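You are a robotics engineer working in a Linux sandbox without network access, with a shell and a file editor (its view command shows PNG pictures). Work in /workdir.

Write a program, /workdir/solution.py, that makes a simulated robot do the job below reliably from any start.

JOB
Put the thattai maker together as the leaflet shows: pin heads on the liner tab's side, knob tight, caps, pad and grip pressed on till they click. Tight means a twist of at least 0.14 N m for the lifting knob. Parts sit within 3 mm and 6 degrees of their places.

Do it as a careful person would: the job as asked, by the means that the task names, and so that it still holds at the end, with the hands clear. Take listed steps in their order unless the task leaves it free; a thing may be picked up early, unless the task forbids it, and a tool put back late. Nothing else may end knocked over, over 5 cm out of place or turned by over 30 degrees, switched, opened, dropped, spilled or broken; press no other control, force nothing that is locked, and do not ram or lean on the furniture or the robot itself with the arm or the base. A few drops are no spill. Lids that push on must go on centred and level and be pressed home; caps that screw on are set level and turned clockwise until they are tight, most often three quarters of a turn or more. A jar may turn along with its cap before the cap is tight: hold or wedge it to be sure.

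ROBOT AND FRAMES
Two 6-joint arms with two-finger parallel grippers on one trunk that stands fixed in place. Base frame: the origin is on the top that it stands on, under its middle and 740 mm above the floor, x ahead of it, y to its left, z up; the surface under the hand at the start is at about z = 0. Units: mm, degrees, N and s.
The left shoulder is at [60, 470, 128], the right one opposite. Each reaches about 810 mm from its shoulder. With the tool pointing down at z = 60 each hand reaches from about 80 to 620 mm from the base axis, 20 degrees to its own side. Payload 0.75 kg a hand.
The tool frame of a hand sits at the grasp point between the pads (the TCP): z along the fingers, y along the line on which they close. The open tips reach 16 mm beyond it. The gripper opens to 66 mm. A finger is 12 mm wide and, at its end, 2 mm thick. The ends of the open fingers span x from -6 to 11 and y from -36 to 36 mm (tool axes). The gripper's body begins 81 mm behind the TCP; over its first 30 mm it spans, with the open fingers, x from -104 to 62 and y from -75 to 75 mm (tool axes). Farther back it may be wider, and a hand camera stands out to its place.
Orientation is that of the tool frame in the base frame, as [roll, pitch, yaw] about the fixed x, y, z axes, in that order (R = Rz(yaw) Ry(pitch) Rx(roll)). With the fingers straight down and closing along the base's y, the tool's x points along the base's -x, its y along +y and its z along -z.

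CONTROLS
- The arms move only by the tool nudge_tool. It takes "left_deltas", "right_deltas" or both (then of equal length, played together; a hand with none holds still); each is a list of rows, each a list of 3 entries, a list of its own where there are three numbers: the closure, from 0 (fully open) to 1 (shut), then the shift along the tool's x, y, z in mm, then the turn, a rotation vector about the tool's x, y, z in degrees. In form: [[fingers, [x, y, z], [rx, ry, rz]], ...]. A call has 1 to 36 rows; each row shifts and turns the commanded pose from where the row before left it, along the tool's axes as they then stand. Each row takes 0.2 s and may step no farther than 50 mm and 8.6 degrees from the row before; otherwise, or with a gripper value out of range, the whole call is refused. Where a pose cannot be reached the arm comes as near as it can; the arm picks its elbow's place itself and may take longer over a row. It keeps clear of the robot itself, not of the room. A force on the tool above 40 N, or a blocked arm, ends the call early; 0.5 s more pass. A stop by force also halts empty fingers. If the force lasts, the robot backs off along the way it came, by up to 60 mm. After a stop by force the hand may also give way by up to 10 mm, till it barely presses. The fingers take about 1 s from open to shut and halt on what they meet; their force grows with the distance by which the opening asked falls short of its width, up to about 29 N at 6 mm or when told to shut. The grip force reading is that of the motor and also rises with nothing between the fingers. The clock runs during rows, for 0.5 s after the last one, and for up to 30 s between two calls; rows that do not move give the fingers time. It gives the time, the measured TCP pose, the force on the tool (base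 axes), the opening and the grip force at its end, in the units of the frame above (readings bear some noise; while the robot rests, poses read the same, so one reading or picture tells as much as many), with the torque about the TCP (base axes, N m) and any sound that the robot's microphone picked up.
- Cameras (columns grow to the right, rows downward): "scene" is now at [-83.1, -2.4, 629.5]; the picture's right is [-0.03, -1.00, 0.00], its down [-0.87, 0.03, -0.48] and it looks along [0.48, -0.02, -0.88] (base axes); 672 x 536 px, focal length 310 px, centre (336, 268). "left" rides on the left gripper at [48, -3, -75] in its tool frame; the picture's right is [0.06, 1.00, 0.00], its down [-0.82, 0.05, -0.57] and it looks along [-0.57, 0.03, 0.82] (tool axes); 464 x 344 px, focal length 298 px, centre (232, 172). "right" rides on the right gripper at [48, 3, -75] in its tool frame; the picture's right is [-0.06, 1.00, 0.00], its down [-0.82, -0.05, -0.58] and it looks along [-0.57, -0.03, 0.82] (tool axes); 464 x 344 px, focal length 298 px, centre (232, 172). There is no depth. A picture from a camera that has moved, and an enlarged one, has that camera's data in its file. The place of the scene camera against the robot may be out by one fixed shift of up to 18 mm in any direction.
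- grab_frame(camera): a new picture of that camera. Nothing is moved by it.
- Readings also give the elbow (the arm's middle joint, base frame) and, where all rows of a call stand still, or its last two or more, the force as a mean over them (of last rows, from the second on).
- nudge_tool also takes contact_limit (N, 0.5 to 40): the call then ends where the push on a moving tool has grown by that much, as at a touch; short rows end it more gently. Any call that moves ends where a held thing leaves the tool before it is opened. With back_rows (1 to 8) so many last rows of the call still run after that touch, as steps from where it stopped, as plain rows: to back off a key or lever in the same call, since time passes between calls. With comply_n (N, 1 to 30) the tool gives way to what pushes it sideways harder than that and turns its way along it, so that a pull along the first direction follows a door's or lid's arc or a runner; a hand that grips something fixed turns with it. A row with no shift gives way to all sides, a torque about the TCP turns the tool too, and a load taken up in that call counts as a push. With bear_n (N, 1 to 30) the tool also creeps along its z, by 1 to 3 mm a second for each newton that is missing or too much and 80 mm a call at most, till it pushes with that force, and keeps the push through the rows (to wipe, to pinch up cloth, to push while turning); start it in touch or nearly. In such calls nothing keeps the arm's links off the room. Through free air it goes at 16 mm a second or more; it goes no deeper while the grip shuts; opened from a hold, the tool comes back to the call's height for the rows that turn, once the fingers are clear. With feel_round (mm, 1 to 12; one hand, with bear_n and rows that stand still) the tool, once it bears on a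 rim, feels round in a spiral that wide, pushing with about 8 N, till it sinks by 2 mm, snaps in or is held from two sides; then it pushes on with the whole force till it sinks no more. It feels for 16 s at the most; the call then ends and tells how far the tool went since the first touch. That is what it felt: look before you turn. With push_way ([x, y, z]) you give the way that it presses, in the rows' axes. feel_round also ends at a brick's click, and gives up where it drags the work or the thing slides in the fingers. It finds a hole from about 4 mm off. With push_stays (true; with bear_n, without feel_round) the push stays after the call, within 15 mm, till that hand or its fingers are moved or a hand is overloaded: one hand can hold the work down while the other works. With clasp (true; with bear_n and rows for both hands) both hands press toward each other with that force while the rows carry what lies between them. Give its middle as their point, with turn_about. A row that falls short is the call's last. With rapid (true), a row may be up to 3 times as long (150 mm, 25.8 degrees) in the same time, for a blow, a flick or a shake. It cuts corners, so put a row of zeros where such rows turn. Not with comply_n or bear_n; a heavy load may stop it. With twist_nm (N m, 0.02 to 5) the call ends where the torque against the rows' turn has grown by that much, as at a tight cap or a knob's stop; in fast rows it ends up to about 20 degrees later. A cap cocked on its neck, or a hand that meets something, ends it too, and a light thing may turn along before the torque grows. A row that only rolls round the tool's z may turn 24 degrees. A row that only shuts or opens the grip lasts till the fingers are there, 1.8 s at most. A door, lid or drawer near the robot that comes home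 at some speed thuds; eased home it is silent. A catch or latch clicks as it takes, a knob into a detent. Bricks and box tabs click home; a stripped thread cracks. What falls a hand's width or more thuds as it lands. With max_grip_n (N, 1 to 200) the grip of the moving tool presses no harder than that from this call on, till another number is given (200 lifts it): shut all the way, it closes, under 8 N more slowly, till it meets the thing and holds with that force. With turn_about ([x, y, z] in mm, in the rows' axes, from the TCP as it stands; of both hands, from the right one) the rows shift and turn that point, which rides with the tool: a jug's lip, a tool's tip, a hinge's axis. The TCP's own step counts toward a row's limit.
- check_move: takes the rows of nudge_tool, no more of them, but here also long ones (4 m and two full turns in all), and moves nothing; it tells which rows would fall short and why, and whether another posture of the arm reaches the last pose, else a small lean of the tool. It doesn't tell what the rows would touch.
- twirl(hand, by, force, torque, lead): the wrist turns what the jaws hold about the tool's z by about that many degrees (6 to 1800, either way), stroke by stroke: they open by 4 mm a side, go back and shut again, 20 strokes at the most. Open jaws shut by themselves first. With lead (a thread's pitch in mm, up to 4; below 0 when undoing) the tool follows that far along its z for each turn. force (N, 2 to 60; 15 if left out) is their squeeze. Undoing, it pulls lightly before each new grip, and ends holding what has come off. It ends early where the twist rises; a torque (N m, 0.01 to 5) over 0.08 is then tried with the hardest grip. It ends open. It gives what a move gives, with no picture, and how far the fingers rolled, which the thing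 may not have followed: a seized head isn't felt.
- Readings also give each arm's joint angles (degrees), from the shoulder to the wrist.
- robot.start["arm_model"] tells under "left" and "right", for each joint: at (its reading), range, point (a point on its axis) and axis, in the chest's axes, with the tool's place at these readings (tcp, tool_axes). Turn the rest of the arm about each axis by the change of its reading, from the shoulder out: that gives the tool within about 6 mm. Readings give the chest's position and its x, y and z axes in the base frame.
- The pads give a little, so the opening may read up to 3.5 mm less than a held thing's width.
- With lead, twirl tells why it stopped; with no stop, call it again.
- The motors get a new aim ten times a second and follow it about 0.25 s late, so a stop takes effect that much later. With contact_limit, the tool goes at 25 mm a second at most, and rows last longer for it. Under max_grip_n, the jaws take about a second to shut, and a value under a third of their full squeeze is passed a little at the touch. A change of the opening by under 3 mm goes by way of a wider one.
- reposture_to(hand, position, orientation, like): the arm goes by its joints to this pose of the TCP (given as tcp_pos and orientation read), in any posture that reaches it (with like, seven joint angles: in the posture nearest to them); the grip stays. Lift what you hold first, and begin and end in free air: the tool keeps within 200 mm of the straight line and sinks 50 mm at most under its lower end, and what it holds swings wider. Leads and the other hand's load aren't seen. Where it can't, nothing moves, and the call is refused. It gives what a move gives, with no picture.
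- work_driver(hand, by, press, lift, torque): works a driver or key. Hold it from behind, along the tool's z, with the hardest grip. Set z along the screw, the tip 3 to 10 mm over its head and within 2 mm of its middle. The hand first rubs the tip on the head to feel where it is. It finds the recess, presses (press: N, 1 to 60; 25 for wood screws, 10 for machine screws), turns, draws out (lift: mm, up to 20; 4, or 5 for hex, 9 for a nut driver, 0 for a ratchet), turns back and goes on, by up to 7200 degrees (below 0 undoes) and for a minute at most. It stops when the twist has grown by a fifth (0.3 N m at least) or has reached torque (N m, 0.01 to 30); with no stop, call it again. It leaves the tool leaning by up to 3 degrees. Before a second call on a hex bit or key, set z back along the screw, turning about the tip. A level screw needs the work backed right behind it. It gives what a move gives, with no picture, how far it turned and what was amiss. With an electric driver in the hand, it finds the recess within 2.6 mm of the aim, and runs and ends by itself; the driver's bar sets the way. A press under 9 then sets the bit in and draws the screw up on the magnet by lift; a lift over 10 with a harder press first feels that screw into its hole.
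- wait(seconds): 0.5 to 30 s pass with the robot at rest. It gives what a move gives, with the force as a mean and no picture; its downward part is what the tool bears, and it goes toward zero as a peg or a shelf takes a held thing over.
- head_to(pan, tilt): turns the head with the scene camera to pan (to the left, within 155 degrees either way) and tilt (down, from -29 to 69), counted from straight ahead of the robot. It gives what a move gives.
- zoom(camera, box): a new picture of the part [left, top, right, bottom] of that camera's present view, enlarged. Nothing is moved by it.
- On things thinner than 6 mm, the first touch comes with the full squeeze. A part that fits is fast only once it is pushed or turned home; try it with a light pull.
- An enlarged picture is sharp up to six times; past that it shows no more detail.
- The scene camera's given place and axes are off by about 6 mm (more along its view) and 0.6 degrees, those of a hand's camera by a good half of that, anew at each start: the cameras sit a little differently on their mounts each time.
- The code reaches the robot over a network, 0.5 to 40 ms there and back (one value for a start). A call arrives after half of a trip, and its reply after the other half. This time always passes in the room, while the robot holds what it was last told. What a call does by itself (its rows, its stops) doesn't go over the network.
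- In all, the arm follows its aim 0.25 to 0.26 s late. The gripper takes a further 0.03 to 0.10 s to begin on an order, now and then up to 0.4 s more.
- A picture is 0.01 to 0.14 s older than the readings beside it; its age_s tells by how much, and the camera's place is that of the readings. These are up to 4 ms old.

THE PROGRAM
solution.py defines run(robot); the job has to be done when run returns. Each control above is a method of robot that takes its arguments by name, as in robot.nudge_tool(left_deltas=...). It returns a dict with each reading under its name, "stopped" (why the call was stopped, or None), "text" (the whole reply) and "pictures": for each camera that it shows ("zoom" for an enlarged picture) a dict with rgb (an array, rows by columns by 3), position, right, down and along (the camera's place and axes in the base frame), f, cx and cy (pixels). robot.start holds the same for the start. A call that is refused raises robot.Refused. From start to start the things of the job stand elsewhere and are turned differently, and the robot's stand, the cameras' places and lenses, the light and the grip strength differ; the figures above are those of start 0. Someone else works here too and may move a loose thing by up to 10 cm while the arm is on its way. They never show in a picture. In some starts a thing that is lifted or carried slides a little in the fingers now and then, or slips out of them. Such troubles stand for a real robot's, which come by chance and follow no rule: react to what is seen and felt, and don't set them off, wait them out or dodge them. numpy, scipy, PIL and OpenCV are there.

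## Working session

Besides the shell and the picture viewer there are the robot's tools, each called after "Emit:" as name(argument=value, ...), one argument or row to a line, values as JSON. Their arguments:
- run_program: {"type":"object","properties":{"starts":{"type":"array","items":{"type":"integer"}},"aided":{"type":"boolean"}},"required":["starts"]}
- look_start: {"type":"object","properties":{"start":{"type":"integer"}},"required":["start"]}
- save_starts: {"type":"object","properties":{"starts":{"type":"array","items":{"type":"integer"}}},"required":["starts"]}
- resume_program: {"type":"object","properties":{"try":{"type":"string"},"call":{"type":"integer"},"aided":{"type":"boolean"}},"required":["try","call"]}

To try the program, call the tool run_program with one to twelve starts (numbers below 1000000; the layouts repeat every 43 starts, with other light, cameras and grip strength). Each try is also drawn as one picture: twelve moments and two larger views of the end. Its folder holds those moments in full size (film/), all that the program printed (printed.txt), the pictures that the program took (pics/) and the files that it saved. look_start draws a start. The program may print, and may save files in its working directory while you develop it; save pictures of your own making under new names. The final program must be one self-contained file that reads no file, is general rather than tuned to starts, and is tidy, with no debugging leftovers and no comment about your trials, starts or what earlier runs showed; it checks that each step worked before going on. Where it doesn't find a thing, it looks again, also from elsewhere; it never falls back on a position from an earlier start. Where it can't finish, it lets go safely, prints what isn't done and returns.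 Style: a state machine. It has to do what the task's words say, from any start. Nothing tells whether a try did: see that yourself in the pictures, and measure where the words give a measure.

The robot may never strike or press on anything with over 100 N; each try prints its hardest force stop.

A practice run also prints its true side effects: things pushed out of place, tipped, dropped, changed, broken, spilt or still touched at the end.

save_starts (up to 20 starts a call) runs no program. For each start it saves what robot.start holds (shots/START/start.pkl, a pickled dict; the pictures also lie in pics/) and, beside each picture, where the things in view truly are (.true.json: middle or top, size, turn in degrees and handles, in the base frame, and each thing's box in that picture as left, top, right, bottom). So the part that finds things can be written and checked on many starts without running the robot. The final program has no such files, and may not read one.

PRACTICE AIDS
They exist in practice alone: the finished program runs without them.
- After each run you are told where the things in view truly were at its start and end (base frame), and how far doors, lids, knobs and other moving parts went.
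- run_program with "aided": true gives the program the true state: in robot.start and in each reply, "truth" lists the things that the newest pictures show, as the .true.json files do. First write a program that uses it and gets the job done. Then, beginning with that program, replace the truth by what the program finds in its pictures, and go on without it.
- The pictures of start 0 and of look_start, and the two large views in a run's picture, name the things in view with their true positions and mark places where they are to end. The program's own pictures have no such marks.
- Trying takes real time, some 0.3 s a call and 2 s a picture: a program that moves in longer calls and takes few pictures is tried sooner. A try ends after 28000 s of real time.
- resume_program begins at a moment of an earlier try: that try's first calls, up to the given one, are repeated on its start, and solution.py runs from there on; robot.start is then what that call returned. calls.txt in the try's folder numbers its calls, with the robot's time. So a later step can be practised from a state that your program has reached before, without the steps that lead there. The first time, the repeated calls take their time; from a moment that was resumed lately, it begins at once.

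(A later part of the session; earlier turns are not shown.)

View /workdir/pics/m.png

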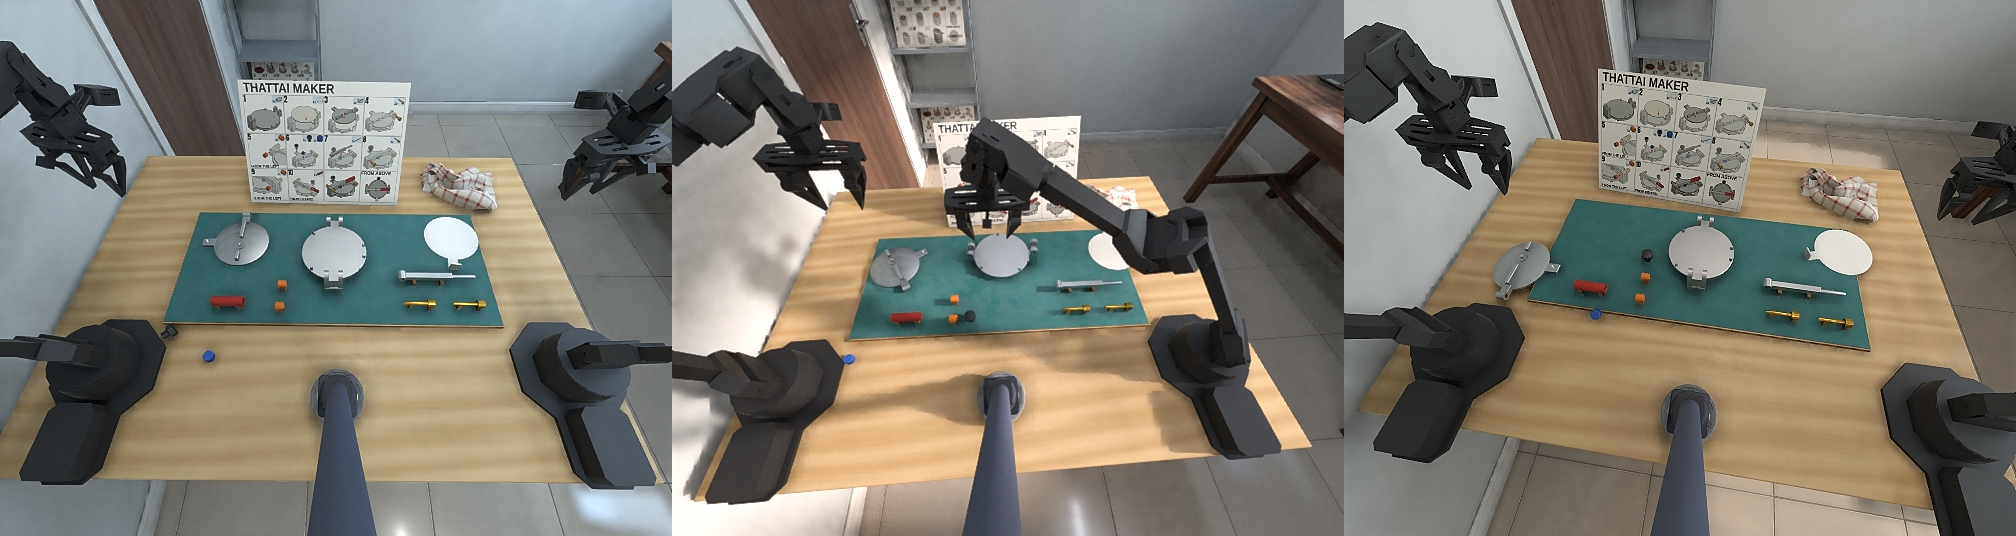

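```bash
cd /workdir && ls -la . src exp tools && cat src/10_kin.py
```

```text
.:
total 48
drwxr-xr-x  9 agent agent 4096 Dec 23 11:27 .
drwxr-xr-x 22 root  root  4096 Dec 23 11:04 ..
drwxr-xr-x  2 agent agent 4096 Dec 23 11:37 exp
drwxr-xr-x  2 agent agent 4096 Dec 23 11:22 pics
drwxr-xr-x 16 agent agent 4096 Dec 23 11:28 runs
drwxr-xr-x 48 agent agent 4096 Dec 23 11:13 shots
-rw-r--r--  1 agent agent 7862 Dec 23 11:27 solution.py
drwxr-xr-x  2 agent agent 4096 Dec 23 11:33 src
drwxr-xr-x  3 agent agent 4096 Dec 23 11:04 start0
drwxr-xr-x  2 agent agent 4096 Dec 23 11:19 tools

exp:
total 300
drwxr-xr-x 2 agent agent   4096 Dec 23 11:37 .
drwxr-xr-x 9 agent agent   4096 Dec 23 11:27 ..
-rw-r--r-- 1 agent agent  11276 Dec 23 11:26 cal1.pkl
-rw-r--r-- 1 agent agent   2020 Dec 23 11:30 cal2.py
-rw-r--r-- 1 agent agent   3022 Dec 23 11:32 cal3.py
-rw-r--r-- 1 agent agent 239464 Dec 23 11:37 cal4.pkl
-rw-r--r-- 1 agent agent   2800 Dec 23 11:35 cal4.py
-rw-r--r-- 1 agent agent    458 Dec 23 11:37 cal5.py
-rw-r--r-- 1 agent agent   2691 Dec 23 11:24 calib.py
-rw-r--r-- 1 agent agent   1169 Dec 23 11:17 e1.py
-rw-r--r-- 1 agent agent    795 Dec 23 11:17 e1m.py
-rw-r--r-- 1 agent agent   2636 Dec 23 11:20 e2m.py
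-rw-r--r-- 1 agent agent   2335 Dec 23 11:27 e3m.py
-rw-r--r-- 1 agent agent   1172 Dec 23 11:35 hdr.py
-rw-r--r-- 1 agent agent   2265 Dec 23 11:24 shapes.py

src:
total 36
drwxr-xr-x 2 agent agent  4096 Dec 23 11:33 .
drwxr-xr-x 9 agent agent  4096 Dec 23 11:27 ..
-rw-r--r-- 1 agent agent  4358 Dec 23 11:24 10_kin.py
-rw-r--r-- 1 agent agent 14164 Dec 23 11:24 20_vision.py
-rw-r--r-- 1 agent agent  3661 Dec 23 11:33 30_parts.py

tools:
total 20
drwxr-xr-x 2 agent agent 4096 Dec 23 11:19 .
drwxr-xr-x 9 agent agent 4096 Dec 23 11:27 ..
-rw-r--r-- 1 agent agent  677 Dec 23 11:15 mont.py
-rw-r--r-- 1 agent agent 1036 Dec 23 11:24 pk.py
-rw-r--r-- 1 agent agent  774 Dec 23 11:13 tab.py
import numpy as np
import cv2
from scipy.spatial import ConvexHull
from scipy.spatial.transform import Rotation

# ---------------------------------------------------------------- geometry

EX, EY, EZ = np.eye(3)


def vec(*xyz):
    return np.array(xyz, float)


def unit(v):
    v = np.asarray(v, float)
    return v / max(np.linalg.norm(v), 1e-12)


def wrap(angle):
    return (angle + 180.0) % 360.0 - 180.0


def rot(rotvec):
    """Rotation matrix of a rotation vector in degrees."""
    return cv2.Rodrigues(np.radians(np.asarray(rotvec, float)))[0]


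def rotvec(matrix):
    return Rotation.from_matrix(matrix[:3, :3]).as_rotvec(degrees=True)


def pose(position=(0, 0, 0), rotation=None):
    T = np.eye(4)
    T[:3, 3] = position
    if rotation is not None:
        T[:3, :3] = rotation
    return T


def inv(T):
    return pose(-T[:3, :3].T @ T[:3, 3], T[:3, :3].T)


def apply(T, points):
    return np.asarray(points, float) @ T[:3, :3].T + T[:3, 3]


def shifted(T, shift):
    return pose(T[:3, 3] + shift, T[:3, :3])


def blend(A, B, share):
    turn = rotvec(A[:3, :3].T @ B[:3, :3])
    return pose(A[:3, 3] + share * (B[:3, 3] - A[:3, 3]), A[:3, :3] @ rot(share * turn))


def gap(A, B):
    """Distance in mm and angle in degrees between two poses."""
    return np.linalg.norm(A[:3, 3] - B[:3, 3]), np.linalg.norm(rotvec(A[:3, :3].T @ B[:3, :3]))


def heading(v):
    return float(np.degrees(np.arctan2(v[1], v[0])))


def angle_between(a, b):
    return float(np.degrees(np.arccos(np.clip(unit(a) @ unit(b), -1, 1))))


def hand_axes(facing, lean=0.0):
    """Tool axes, fingers down, camera looking along the heading `facing`, tips leaning that way."""
    return rot(EZ * facing) @ np.diag([-1.0, 1.0, -1.0]) @ rot(EY * -lean)


# ---------------------------------------------------------------- arm kinematics

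UPPER_ARM, ELBOW_OFFSET, FOREARM, HAND = np.hypot(300.0, 59.55), np.degrees(np.arctan2(59.55, 300.0)), 300.0, 199.8
JOINT_RANGE = np.array([[-175, 175], [-104, 70], [18, 178], [-175, 175], [-105, 126], [-175, 175]], float)


class Kinematics:
    """Waist, shoulder, elbow and a spherical wrist; the left arm's angles mirror the right one's."""

    def __init__(self, side):
        self.mirror = 1.0 if side == "right" else -1.0
        self.shoulder = vec(60, -470 * self.mirror, 128)

    def chain(self, q):
        """The tool pose, and a point and the axis of each joint."""
        m = self.mirror
        waist = rot(EZ * m * q[0])
        elbow = self.shoulder + waist @ rot(EY * (q[1] + ELBOW_OFFSET)) @ EZ * UPPER_ARM
        fore = waist @ rot(EY * (q[1] + q[2]))
        wrist = elbow + fore[:, 2] * FOREARM
        rolled = fore @ rot(EZ * m * q[3])
        tool = rolled @ rot(EY * q[4]) @ rot(EZ * m * q[5])
        points = np.array([self.shoulder, self.shoulder, elbow, wrist, wrist, wrist])
        axes = np.array([m * EZ, waist[:, 1], waist[:, 1], m * fore[:, 2], rolled[:, 1], m * tool[:, 2]])
        return pose(wrist + tool[:, 2] * HAND, tool), points, axes

    def forward(self, q):
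        return self.chain(q)[0]

    def jacobian(self, q):
        """Tool shift (mm) and turn (degrees) in base axes for one degree of each joint."""
        T, points, axes = self.chain(q)
        return np.vstack([np.radians(np.cross(axes, T[:3, 3] - points)).T, axes.T])

    def inverse(self, T, flipped=False):
        """Joint angles for a tool pose, or None if the wrist is out of reach."""
        m = self.mirror
        w = T[:3, 3] - T[:3, 2] * HAND - self.shoulder
        span = np.linalg.norm(w)
        cos_bend = (span ** 2 - UPPER_ARM ** 2 - FOREARM ** 2) / (2 * UPPER_ARM * FOREARM)
        if abs(cos_bend) > 1:
            return None
        bend = np.arccos(cos_bend)
        upper = np.arctan2(np.hypot(w[0], w[1]), w[2]) - np.arctan2(FOREARM * np.sin(bend), UPPER_ARM + FOREARM * cos_bend)
        waist, shoulder, elbow = heading(w), np.degrees(upper) - ELBOW_OFFSET, np.degrees(bend) + ELBOW_OFFSET
        M = (rot(EZ * waist) @ rot(EY * (shoulder + elbow))).T @ T[:3, :3]
        pitch = np.degrees(np.arccos(np.clip(M[2, 2], -1, 1)))
        roll, twist = heading(M[:, 2]), heading((-M[2, 0], M[2, 1]))
        if flipped:
            roll, pitch, twist = wrap(roll + 180), -pitch, wrap(twist + 180)
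        return vec(m * waist, shoulder, elbow, m * roll, pitch, m * twist)
```

```bash
cd /workdir && cat src/20_vision.py && cat src/30_parts.py
```

```text
# ---------------------------------------------------------------- solid models

def box(x, y, z, bevel=0.0):
    """Corner points of a box, with its edges bevelled."""
    lo, hi = np.sort([x, y, z], axis=1).T.astype(float)
    signs = np.array([(i, j, k) for i in (-1, 1) for j in (-1, 1) for k in (-1, 1)])
    return np.vstack([(lo + hi) / 2 + signs * ((hi - lo) / 2 - bevel * (1 - e)) for e in np.eye(3)])


def lathe(profile, axis=2, centre=(0, 0, 0), sides=32):
    """Points of a turned solid from (height, radius) pairs along a coordinate axis."""
    a = np.linspace(0, 2 * np.pi, sides, endpoint=False)
    points = np.vstack([np.c_[r * np.cos(a), r * np.sin(a), np.full(sides, h)] for h, r in profile])
    return np.roll(points, axis + 1, axis=1) + centre


class Shape:
    """A union of convex solids, each given by its points, with the edges that a camera may see."""

    def __init__(self, solids):
        self.points = np.vstack(solids)
        self.solids, edges = [], []
        for number, points in enumerate(solids):
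            hull = ConvexHull(points)
            middle = (points.min(0) + points.max(0)) / 2
            self.solids.append((np.unique(np.round(hull.equations, 4), axis=0), middle,
                                np.linalg.norm(points - middle, axis=1).max()))
            face, corner = np.nonzero(hull.neighbors > np.arange(len(hull.neighbors))[:, None])
            one, other = hull.equations[face], hull.equations[hull.neighbors[face, corner]]
            a, b = (points[hull.simplices[face, (corner + k) % 3]] for k in (1, 2))
            pieces = np.ceil(np.linalg.norm(b - a, axis=1) / 6).astype(int) * ((one * other)[:, :3].sum(1) < 0.99995)
            which = np.repeat(np.arange(len(a)), pieces)
            step = (b - a)[which] / pieces[which, None]
            begin = a[which] + step * (np.arange(len(which)) - (np.cumsum(pieces) - pieces)[which])[:, None]
            edges.append(np.c_[begin, step, one[which], other[which], np.full(len(which), number)])
        self.begin, self.step, self.one, self.other, self.owner = np.split(np.vstack(edges), [3, 6, 10, 14], axis=1)
        self.sharp = (self.one * self.other)[:, :3].sum(1) < np.cos(np.radians(35))

    def outline(self, eye):
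        """Which edge pieces are silhouettes or creases that face an eye point."""
        one, other = self.one @ np.r_[eye, 1] > 0, self.other @ np.r_[eye, 1] > 0
        return np.flatnonzero((one != other) | (one & other & self.sharp))

    def hides(self, points, eye, margin):
        """Which points the shape, grown by a margin, hides from the eye."""
        hidden = np.zeros(len(points), bool)
        rays = points - eye
        lengths = (rays ** 2).sum(1)
        for planes, middle, radius in self.solids:
            nearest = np.clip(rays @ (middle - eye) / lengths, 0, 1)[:, None] * rays + eye - middle
            near = np.flatnonzero(~hidden & ((nearest ** 2).sum(1) < (radius + 2 * abs(margin)) ** 2))
            if len(near):
                slope = rays[near] @ planes[:, :3].T + 1e-9
                crossing = (margin - planes @ np.r_[eye, 1]) / slope
                enter = np.where(slope < 0, crossing, 0).max(1).clip(0, None)
                leave = np.where(slope > 0, crossing, 1).min(1).clip(None, 1)
                hidden[near] = enter < leave
        return hidden

    def distance(self, points):
        """A lower bound of each point's distance from the shape; negative inside."""
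        best = np.full(len(points), np.inf)
        for planes, middle, radius in self.solids:
            d = np.linalg.norm(points - middle, axis=1) - radius
            near = d < 25
            if near.any():
                d[near] = np.maximum(d[near], (points[near] @ planes[:, :3].T + planes[:, 3]).max(1))
            best = np.minimum(best, d)
        return best


# ---------------------------------------------------------------- pictures and model fitting

class View:
    """One picture with its camera (T: camera axes right, down, along in the world)."""

    def __init__(self, picture, T=None):
        self.rgb = np.asarray(picture["rgb"])
        self.f, self.centre = float(picture["f"]), vec(picture["cx"], picture["cy"]) - 0.5
        self.size = vec(*self.rgb.shape[1::-1])
        axes = np.column_stack([picture[k] for k in ("right", "down", "along")])
        self.T = pose(picture["position"], Rotation.from_matrix(axes).as_matrix()) if T is None else T
        smooth = cv2.GaussianBlur(np.sqrt(self.rgb.astype(np.float32) + 20) * 22, (0, 0), 0.9)
        self.gx, self.gy = (cv2.Sobel(smooth, cv2.CV_32F, *d, scale=0.125) for d in ((1, 0), (0, 1)))
        self.grain = max(0.35, float(np.median(np.sqrt((self.gx ** 2 + self.gy ** 2).sum(2)))))
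        self.blurred = {}

    def project(self, points):
        local = apply(inv(self.T), points)
        return local[..., :2] / np.maximum(local[..., 2:], 1e-3) * self.f + self.centre, local[..., 2]

    def contains(self, pixels, border=3):
        return ((pixels > border) & (pixels < self.size - 1 - border)).all(-1)

    def ray(self, pixels):
        pixels = (np.asarray(pixels, float) - self.centre) / self.f
        return np.concatenate([pixels, np.ones(pixels.shape[:-1] + (1,))], -1) @ self.T[:3, :3].T

    def on_level(self, pixels, height):
        rays = self.ray(pixels)
        return self.T[:3, 3] + rays * (height - self.T[2, 3]) / rays[..., 2:]

    def edge_maps(self, blur):
        """Nearness to an edge, for eight directions of the edge's normal."""
        if not self.blurred:
            xx, yy, xy = (cv2.GaussianBlur((a * b).sum(2), (0, 0), 0.7)
                          for a, b in ((self.gx, self.gx), (self.gy, self.gy), (self.gx, self.gy)))
            angle, strength = np.arctan2(2 * xy, xx - yy) / 2, np.sqrt(np.hypot(2 * xy, xx - yy)) / self.grain
            thin = cv2.Canny(*((50 * strength * f(angle)).astype(np.int16) for f in (np.cos, np.sin)), 90, 170, L2gradient=True)
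            self.blurred[0] = np.array([
                cv2.distanceTransform(((thin == 0) | (np.abs(np.sin(angle - k * np.pi / 8)) > 0.33)).astype(np.uint8),
                                      cv2.DIST_L2, 3) for k in range(8)]).clip(0, 500)
        if blur not in self.blurred:
            self.blurred[blur] = np.exp(-0.5 * (self.blurred[0] / blur) ** 2)
        return self.blurred[blur]

    def find_edges(self, pixels, normals, reach):
        """Offset along each normal to the likeliest edge, and that edge's clearness from 0 to 1."""
        steps = np.arange(-np.ceil(2.5 * reach) - 1, np.ceil(2.5 * reach) + 2)
        tangents = normals[:, ::-1] * (1, -1)
        grid = pixels[:, None] + normals[:, None] * steps[:, None]
        gx, gy = (sum(cv2.remap(g, (grid + k * tangents[:, None]).astype(np.float32), None, cv2.INTER_LINEAR)
                      for k in (-2, 0, 2)) / 3 for g in (self.gx, self.gy))
        across, along = (((gx * d[:, 0, None, None] + gy * d[:, 1, None, None]) ** 2).sum(2) for d in (normals, tangents))
        g = np.sqrt(across) / self.grain
        before, here, after = g[:, :-2], g[:, 1:-1], g[:, 2:]
        offset = steps[1:-1] + np.clip(0.5 * (after - before) / np.maximum(2 * here - before - after, 1e-6), -0.5, 0.5)
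        clear = here ** 4 / (here ** 4 + 2.2 ** 4) * (across / (across + along + 1e-9))[:, 1:-1] ** 3
        clear *= (here >= before) & (here > after)
        best = (clear * np.sqrt(here) * np.exp(-0.5 * (offset / reach) ** 2)).argmax(1)
        rows = np.arange(len(pixels))
        return offset[rows, best], clear[rows, best]


def visible_edges(view, bodies, screens=(), spacing=5.0):
    """Points, directions and owners of the visible edges of (shape, pose) bodies; screens (shape, pose, margin) hide."""
    eye, found = view.T[:3, 3], [np.zeros((0, 8))]
    for number, (shape, T) in enumerate(bodies):
        pieces = shape.outline(apply(inv(T), eye))
        begin, step = apply(T, shape.begin[pieces]), shape.step[pieces] @ T[:3, :3].T
        (a, near), (b, far) = view.project(begin), view.project(begin + step)
        length = np.linalg.norm(b - a, axis=1) * ((np.minimum(near, far) > 20) & (view.contains(a) | view.contains(b)))
        ends = np.cumsum(length)
        marks = np.arange(spacing / 2, ends[-1], spacing)
        i = np.searchsorted(ends, marks)
        points = begin[i] + step[i] * (1 - (ends[i] - marks) / length[i])[:, None]
        found.append(np.c_[points, step[i] / np.linalg.norm(step[i], axis=1)[:, None], np.full(len(i), number),
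                           shape.owner[pieces[i]]])
    found = np.vstack(found)
    found = found[view.contains(view.project(found[:, :3])[0])]
    for shape, T, margin in list(screens) + [(shape, T, -0.08) for shape, T in bodies]:
        back = inv(T)
        found = found[~shape.hides(apply(back, found[:, :3]), apply(back, eye), margin)]
    return found[:, :3], found[:, 3:6], found[:, 6:].astype(int)


def image_motion(view, points, directions, pivot):
    """Pixels, edge normals, and how the pixels move with a twist (mm, degrees) about a pivot."""
    pixels, depth = view.project(points)
    slope = (pixels - view.centre) / view.f
    shift = (view.T[:3, :2].T[None] - slope[:, :, None] * view.T[:3, 2]) * (view.f / depth)[:, None, None]
    tangents = np.einsum("nij,nj->ni", shift, directions)
    normals = tangents[:, ::-1] * (1, -1) / (np.linalg.norm(tangents, axis=1)[:, None] + 1e-9)
    return pixels, normals, np.concatenate([shift, np.radians(np.cross((points - pivot)[:, None], shift))], 2)


def twist_pose(twist, pivot):
    R = rot(twist[3:])
    return pose(pivot + twist[:3] - R @ pivot, R)


def leeway(shift, turn, axes=np.eye(3)):
    """Columns of twists: one standard deviation along and about each of the given axes."""
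    columns = np.kron(np.eye(2), axes) * np.r_[np.broadcast_to(shift, 3), np.broadcast_to(turn, 3)]
    return columns[:, columns.any(0)]


class Fit:
    """The rigid motion, within a given leeway about a pivot, that lays model edges on a picture's edges."""

    def __init__(self, view, bodies, pivot, freedom, screens=(), search=True):
        self.view, self.bodies, self.pivot, self.freedom, self.screens = view, bodies, pivot, freedom, screens
        self.motion, self.score, self.count, self.merit = np.eye(4), 0.0, 0, -np.inf
        self.amounts = np.zeros(freedom.shape[1])
        self.spread = np.eye(freedom.shape[1])
        self.scores, self.counts = np.zeros(len(bodies)), np.zeros(len(bodies), int)
        for start in [self.amounts] + (self.search() if search else []):
            self.refine(start)

    def edges(self, amounts, spacing):
        motion = twist_pose(self.freedom @ amounts, self.pivot)
        points, directions, owners = visible_edges(self.view, [(s, motion @ T) for s, T in self.bodies], self.screens, spacing)
        return apply(inv(motion), points), directions @ motion[:3, :3], owners[:, 0]

    def search(self):
        """Promising starts from a shrinking random search over the whole leeway."""
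        view, random = self.view, np.random.default_rng(0)
        points, directions, _ = self.edges(self.amounts, 6.0)
        if len(points) < 8:
            return []
        some = random.permutation(len(points))[:220]
        pixels, normals, flow = image_motion(view, points[some], directions[some], self.pivot)
        flow = (flow @ self.freedom).astype(np.float32)
        bins = np.round(np.arctan2(normals[:, 1], normals[:, 0]) * 8 / np.pi).astype(int) % 8
        across = np.einsum("ni,nik->nk", normals, flow)
        power, modes = np.linalg.eigh(across.T @ across / len(across))
        if power.max() < 1.5:
            return []
        trials = random.normal(size=(1500, len(power))) * 1.3
        for blur in [b for b in (12, 12, 6, 6, 3, 3, 2) if b < 3 + np.sqrt(power.max())]:
            moved = np.clip(np.rint(pixels + np.einsum("nik,tk->tni", flow, trials.astype(np.float32), optimize=True)),
                            0, view.size - 1).astype(int)
            merit = view.edge_maps(blur)[bins, moved[..., 1], moved[..., 0]].mean(1) - 0.003 * (trials ** 2).sum(1)
            ranked = trials[np.argsort(-merit)]
            jitter = np.minimum(0.6, 0.45 * blur / np.sqrt(np.maximum(power, 1e-9)))
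            trials = np.vstack([ranked[:40], np.repeat(ranked[:40], 15, 0) + random.normal(size=(600, len(power))) * jitter @ modes.T])
        starts = [ranked[0]]
        for trial in ranked[1:150]:
            if len(starts) < 3 and min(np.abs(across @ (trial - s)).mean() for s in starts) > 3:
                starts.append(trial)
        return starts

    def refine(self, amounts):
        """Robust least squares from one start; the result is kept if it is the best so far."""
        view = self.view
        for reaches in ((4, 4, 3, 3), (2, 2, 1.5, 1.5, 1.5)):
            points, directions, owners = self.edges(amounts, 4.0)
            if len(points) < 8:
                return
            for reach in reaches:
                motion = twist_pose(self.freedom @ amounts, self.pivot)
                pixels, normals, flow = image_motion(view, apply(motion, points), directions @ motion[:3, :3].T,
                                                     apply(motion, self.pivot))
                offset, clear = view.find_edges(pixels, normals, reach)
                J = np.einsum("ni,nik->nk", normals, flow) @ self.freedom
                weight = clear / (1 + (offset / reach) ** 2) ** 2 / 6.0
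                spread = np.linalg.inv(J.T @ (J * weight[:, None]) + np.eye(len(amounts)))
                amounts = amounts + spread @ (J.T @ (weight * offset) - amounts)
        match = clear * np.exp(-0.5 * (offset / 1.5) ** 2)
        merit = match.sum() / (len(match) + 5) - 0.003 * amounts @ amounts
        if merit > self.merit:
            self.merit, self.score, self.count, self.amounts, self.spread = merit, match.mean(), len(match), amounts, spread
            self.motion = twist_pose(self.freedom @ amounts, self.pivot)
            self.counts = np.bincount(owners, minlength=len(self.bodies))
            self.scores = np.bincount(owners, match, len(self.bodies)) / np.maximum(self.counts, 1)


# ---------------------------------------------------------------- the parts (mm)
# Base, liner and plate: origin under the disc's middle, x to the liner tab, y to the low fork.
# Lever: origin in its eye, y along the bar. Turned parts: origin at the mouth or shoulder; they go on along -z.

BOARD_TOP = 12.0
LOW_HINGE, HIGH_HINGE, FORK_HALF = vec(0, 91, 30.5), vec(0, -92.2, 57.5), 20.8
BASE_TOP, LINER_THICK = 17.7, 2.0
KNOB_SEAT, PAD_SEAT, KNUCKLE = vec(-88.3, 0, 6), vec(0, -15, 13.5), vec(0, 91, 11)
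PIN_SHAFT, ROD_END = 54.0, 172.0


def base_solids():
    solids = [lathe([(7, 79.6), (7.5, 80), (BASE_TOP - 0.3, 80), (BASE_TOP + 0.2, 79.6)], sides=96),
              box((-10.6, 10.6), (-100, -84.5), (15, 46.5))]
    for hinge in (LOW_HINGE, HIGH_HINGE):
        solids.append(box((-20.5, 20.5), np.sign(hinge[1]) * vec(70, 103.3), (4.5, 15.2), 0.8))
        for side in (1, -1):
            inner, outer = side * 10.6, side * FORK_HALF
            solids.append(np.vstack([lathe([(inner, 10.8), (outer, 10.8)], 0, hinge),
                                     box((inner, outer), hinge[1] + vec(-11, 11), (15.2, 15.3))]))
            solids.append(lathe([(inner - side * 0.02, 4.4), (outer + side * 0.02, 4.4)], 0, hinge))
    for x, y in ((73.1, 17), (73.1, -17), (-53.1, 53.1), (-53.1, -53.1)):
        solids.append(lathe([(0, 3.5), (6, 3.5), (9.8, 1.8)], 2, (x, y, BASE_TOP + 0.2), 16))
    return solids


def bore(radius):
    """A token solid that gives a flat face the rim of a hole."""
    return lathe([(-0.02, radius), (1, radius)])


SHAPES = {
    "board": Shape([box((-163, 163), (-378, 378), (BOARD_TOP - 0.3, BOARD_TOP))]),
    "base": Shape(base_solids()),
    "liner": Shape([lathe([(LINER_THICK - 0.3, 70), (LINER_THICK, 70)], sides=96),
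                    box((60, 100), (-12, 12), (LINER_THICK - 0.3, LINER_THICK + 0.1)), box((96, 100), (-12, 12), (0, 23.7), 0.6)]),
    "plate": Shape([lathe([(1, 70), (5.5, 70), (8.5, 49), (10.5, 7)], sides=96),
                    box((-100.8, -68), (-11.8, 11.8), (1, 6), 0.7), lathe([(0, 2.8), (9.3, 2.8)], 2, KNOB_SEAT, 16),
                    lathe([(-10.1, 8), (10.1, 8)], 0, KNUCKLE), lathe([(-10.12, 4.3), (10.12, 4.3)], 0, KNUCKLE),
                    box((-10, 10), (62, 85), (6.5, 12.6), 0.7),
                    box((-4.5, 4.5), (8, 62), (3, 20.1), 0.9), box((-4.5, 4.5), (-59.2, -36), (3, 20.1), 0.9),
                    lathe([(-6, 11), (0, 11)], 2, PAD_SEAT), lathe([(0, 3.9), (7, 3.9), (8, 2.9)], 2, PAD_SEAT)]),
    "lever": Shape([lathe([(-10, 10), (10, 10)], 0), lathe([(-10.02, 4.3), (10.02, 4.3)], 0),
                    box((-7, 7), (6, 116.5), (-7, 7), 0.6), lathe([(116.5, 4.9), (ROD_END - 2, 4.9), (ROD_END, 2.9)], 1)]),
    "pin": Shape([lathe([(0, 9), (15.2, 9), (16, 8.2)]), lathe([(0, 3.9), (3 - PIN_SHAFT, 3.9), (-PIN_SHAFT, 2)])]),
    "cap": Shape([lathe([(0, 9), (16.5, 9), (18, 7.5)]), bore(4.7)]),
    "knob": Shape([lathe([(0, 8), (12.2, 8)]), lathe([(12.2, 8), (16.2, 13.8), (26.3, 13.8), (28, 6)]), bore(3.3)]),
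    "pad": Shape([lathe([(0, 11), (12.7, 11), (14, 10)]), bore(4.2)]),
    "grip": Shape([lathe([(0, 11), (69, 11), (72, 8)]), bore(6.5)]),
}

# The hand, in tool axes.
TIP_Z, TIP_X, FULL_OPENING = 15.5, 4.0, 66.0
FINGER = np.array([(x, y, TIP_Z) for x in (-1, 9) for y in (0, 1.5)] + [(x, y, -55.5) for x in (-26.5, 23) for y in (7.1, 34)])
FINGERS = [Shape([FINGER * (1, side, 1)]) for side in (1, -1)]
FINGER_ROOTS = [Shape([box((-28, 28), (side * 6, side * 36), (-80, -42), 5)]) for side in (1, -1)]


def fingers_at(shapes, T, opening):
    return [(shape, T @ pose(EY * side * opening / 2)) for shape, side in zip(shapes, (1, -1))]
```

```bash
cd /workdir && cat exp/hdr.py tools/pk.py exp/e1.py exp/cal4.py; cat tools/tab.py
```

```text
import os;os.environ["OPENBLAS_NUM_THREADS"]="1"
import sys,time,glob,pickle;sys.path.insert(0,'/workdir/tools')
from pk import *
for f in sorted(glob.glob('/workdir/src/[1-8]*.py')): exec(compile(open(f).read(),f,'exec'))
np.set_printoptions(precision=2,suppress=True,linewidth=200)
import pk
def ov(*a,**k): return pk.overlay(*a,g=globals(),**k)
def mount0(s):
    m=1 if s=='right' else -1
    return pose((48,3*m,-75),Rotation.from_matrix(np.array([[-.06*m,-.816,-.575],[.998,-.049*m,-.034*m],[0,-.576,.817]])).as_matrix())
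def axes_z(z):
    z=unit(z);x=unit(np.cross(z,EZ)) if abs(z[2])<.99 else unit(np.cross(EY,z));return np.column_stack([x,np.cross(z,x),z])
KIND={'hinged base':'base','liner disc':'liner','top plate':'plate','lever arm':'lever','hinge pin':'pin','pin cap':'cap','lifting knob':'knob','pressure pad':'pad','hand grip':'grip','teal parts board':'board'}
def mid(k): p=SHAPES[k].points;return (p.min(0)+p.max(0))/2
def tpose(t):
    k=KIND[t['name']];R=rot(EZ*t['yaw'])
    if k in('pin','cap','grip'): R=axes_z(-EY if k=='pin' else EY)
    if k in('knob','pad'): R=axes_z(EZ if t['tilt']<90 else -EZ)
    return pose(vec(*t['centre'])-R@mid(k),R)
import pickle,glob,numpy as np,cv2
from PIL import Image, ImageDraw
def sheet(ims,out='/workdir/pics/m.png',cols=3,scale=1.0,labels=None):
    ims=[Image.fromarray(np.ascontiguousarray(i).astype(np.uint8)) for i in ims]
    ims=[i.resize((int(i.width*scale),int(i.height*scale)),Image.LANCZOS) for i in ims]
    w=max(i.width for i in ims);h=max(i.height for i in ims)
    W=Image.new('RGB',(w*min(cols,len(ims)),h*((len(ims)+cols-1)//cols)))
    for k,i in enumerate(ims):
        i=i.convert('RGB')
        if labels is not None: ImageDraw.Draw(i).text((3,3),str(labels[k]),fill=(255,255,0))
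        W.paste(i,((k%cols)*w,(k//cols)*h))
    W.save(out)
def overlay(view,bodies,screens=(),s=2,flip=False,g=None,spacing=2.5):
    im=cv2.resize(view.rgb,None,fx=s,fy=s,interpolation=cv2.INTER_CUBIC)
    X,D,o=g['visible_edges'](view,bodies,screens,spacing)
    for p in view.project(X)[0]:
        u,v=np.round((p+.5)*s-.5).astype(int); im[v,u]=(255,0,255)
        if s>=2: im[v,u+1]=(255,0,255)
    return im[::-1,::-1] if flip else im
import pickle,time
np.set_printoptions(precision=2,suppress=True,linewidth=200)
def rd(r,s): return pose(r[s+'_tcp_pos'],Rotation.from_euler('xyz',r[s+'_orientation'],degrees=True).as_matrix())
LOG=[]
class A0:
    def __init__(s,robot,side):
        s.r=robot;s.side=side;s.K=Kinematics(side);s.cmd=rd(robot.start,side);s.g=0
    def go(s,T,step=40,astep=8,hold=0,tag='',**kw):
        d,a=gap(s.cmd,T);n=int(max(1,np.ceil(d/step),np.ceil(a/astep)))
        rows=[];P=s.cmd
        for i in range(n):
            N=blend(s.cmd,T,(i+1)/n);D=inv(P)@N;P=N
            rows.append([s.g,D[:3,3].tolist(),rotvec(D).tolist()])
        rows+=[[s.g,[0,0,0],[0,0,0]]]*hold
        for i in range(0,len(rows),36):
            r=s.r.nudge_tool(**{s.side+'_deltas':rows[i:i+36]},**kw)
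        s.cmd=T
        s.log(r,tag)
        if r['stopped'] or 'reach' in r['text']: print('STOP',tag,r['stopped'],[l for l in r['text'].split('\n') if 'reach' in l])
        return r
    def log(s,r,tag):
        LOG.append(dict(side=s.side,tag=tag,cmd=s.cmd.copy(),T=rd(r,s.side),F=r[s.side+'_wrist_force'],M=r[s.side+'_moment'],q=r[s.side+'_joint angles'],t=r['clock'],w=r[s.side+'_width']))
exec(open('/workdir/exp/hdr.py').read())
OUT={}
for st in [2,7,23,29,27]:
    P,L,TR=pickle.load(open(f'runs/011_start{st}/log.pkl','rb'))
    C=View(P[1]['pic']).T
    for it in range(2):
        rows=[];rhs=[]
        for p in P:
            if 'truth' in p and KIND[p['tag']] in('base','liner','plate'):
                k=KIND[p['tag']];T=tpose(p['truth']);T[2,3]=12;v=View(p['pic'],C);piv=T[:3,3].copy()
                T=Fit(v,[(SHAPES[k],T)],piv,leeway((12,12,0),(0,0,2))).motion@T
                T=Fit(v,[(SHAPES[k],T)],piv,leeway(15,1.5)).motion@T
                d=T[:3,3]-C[:3,3];n=T[:3,2]
                rows+=[[1,np.radians(d[1]),-np.radians(d[0])],[0,10,0],[0,0,10]];rhs+=[12-T[2,3],10*np.degrees(n[1]),-10*np.degrees(n[0])]
        x=np.linalg.lstsq(np.array(rows),np.array(rhs),rcond=None)[0];C=twist_pose(vec(0,0,x[0],x[1],x[2],0),C[:3,3])@C
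        print(st,x,np.array(rhs)-np.array(rows)@x)
    W=[];A=[];B=[];sc=[]
    for p in P:
        if 'truth' in p and p['truth']['name'] not in('pressure pad','lifting knob'):
            k=KIND[p['tag']];T=tpose(p['truth']);v=View(p['pic'],C);piv=vec(*p['truth']['centre'])
            T[2,3]={'lever':32,'pin':32,'cap':32,'grip':33.5}.get(k,12)
            F=Fit(v,[(SHAPES[k],T)],piv,leeway((12,12,0),(0,0,2)));T=F.motion@T
            F2=Fit(v,[(SHAPES[k],T)],piv,leeway(5,1),search=False)
            W.append((SHAPES[k],T));A.append(apply(T,mid(k))[:2]);B.append(piv[:2]);sc.append(f'{k} {F.score:.2f}'+(f' dz{F2.amounts[2]*5:.1f} {F2.amounts[3:5]}' if k in('base','liner','plate') else ''))
    a=np.array(A)@(1,1j);b=np.array(B)@(1,1j);s,t=np.linalg.lstsq(np.c_[a-a.mean(),np.ones(len(a))],b-a.mean(),rcond=None)[0]
    print('scale',abs(s).round(4),'yaw',np.angle(s,deg=True).round(2),'shift',t.round(1),'res',np.abs((a-a.mean())*s+t+a.mean()-b))
    G=pose((a.mean().real+t.real,a.mean().imag+t.imag,0),rot(EZ*np.angle(s,deg=True)))@pose((-a.mean().real,-a.mean().imag,0));W=[(S,G@T) for S,T in W]
    for side in('right','left'):
        Q=[p for p in P if p['tag'] in('pose','back') and p['side']==side];K=Kinematics(side)
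        f=[p for p in P if p['tag']=='fing' and p['side']==side][0]
        M=inv(Fit(View(f['pic'],mount0(side)),fingers_at(FINGERS,np.eye(4),66),vec(0,0,0),leeway(3,.25)).motion)@mount0(side)
        rows=[]
        for p in Q:
            Tt=p['T']
            for lw in(leeway(10,3.5),leeway(4,2)):
                v=View(p['pic'],Tt@M)
                F=Fit(v,W,Tt[:3,3],lw,[(s,T,1.5) for s,T in fingers_at(FINGERS,Tt,66)]);Tt=inv(F.motion)@Tt
            rows.append(dict(T=p['T'],Tt=Tt,cmd=p['cmd'],score=F.score,n=F.count,tag=p['tag'],cov=lw@F.spread@lw.T))
        OUT[st,side]=rows;OUT[st,side,'M']=M
    OUT[st,'W']=[T for S,T in W];OUT[st,'C']=G@C
pickle.dump(OUT,open('exp/cal4.pkl','wb'))
import json,glob,pickle,numpy as np
for i in list(range(45))+[86]:
    th={}
    for c in ['scene','left','right']:
        for t in json.load(open(f'shots/{i}/pics/000_{c}.true.json'))['things']:
            th.setdefault(t['name'],t)
    s=f'{i:2d} '
    for n,k in [('teal parts board','brd'),('hinged base','base'),('liner disc','lin'),('top plate','top'),('pressure pad','pad'),('lifting knob','knob')]:
        t=th.get(n)
        if t is None: s+=f'{k} ---- ';continue
        c=t['centre']
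        s+=f"{k} {c[0]:.0f},{c[1]:.0f},{c[2]:.0f}"+(f" y{t['yaw']:.0f}" if k not in('pad','knob') else '')+(f" T{t['tilt']}" if t['tilt'] else '')+" | "
    d=pickle.load(open(f'shots/{i}/start.pkl','rb'))
    print(s, d['pictures']['scene']['f'], d['pictures']['left']['f'])
```

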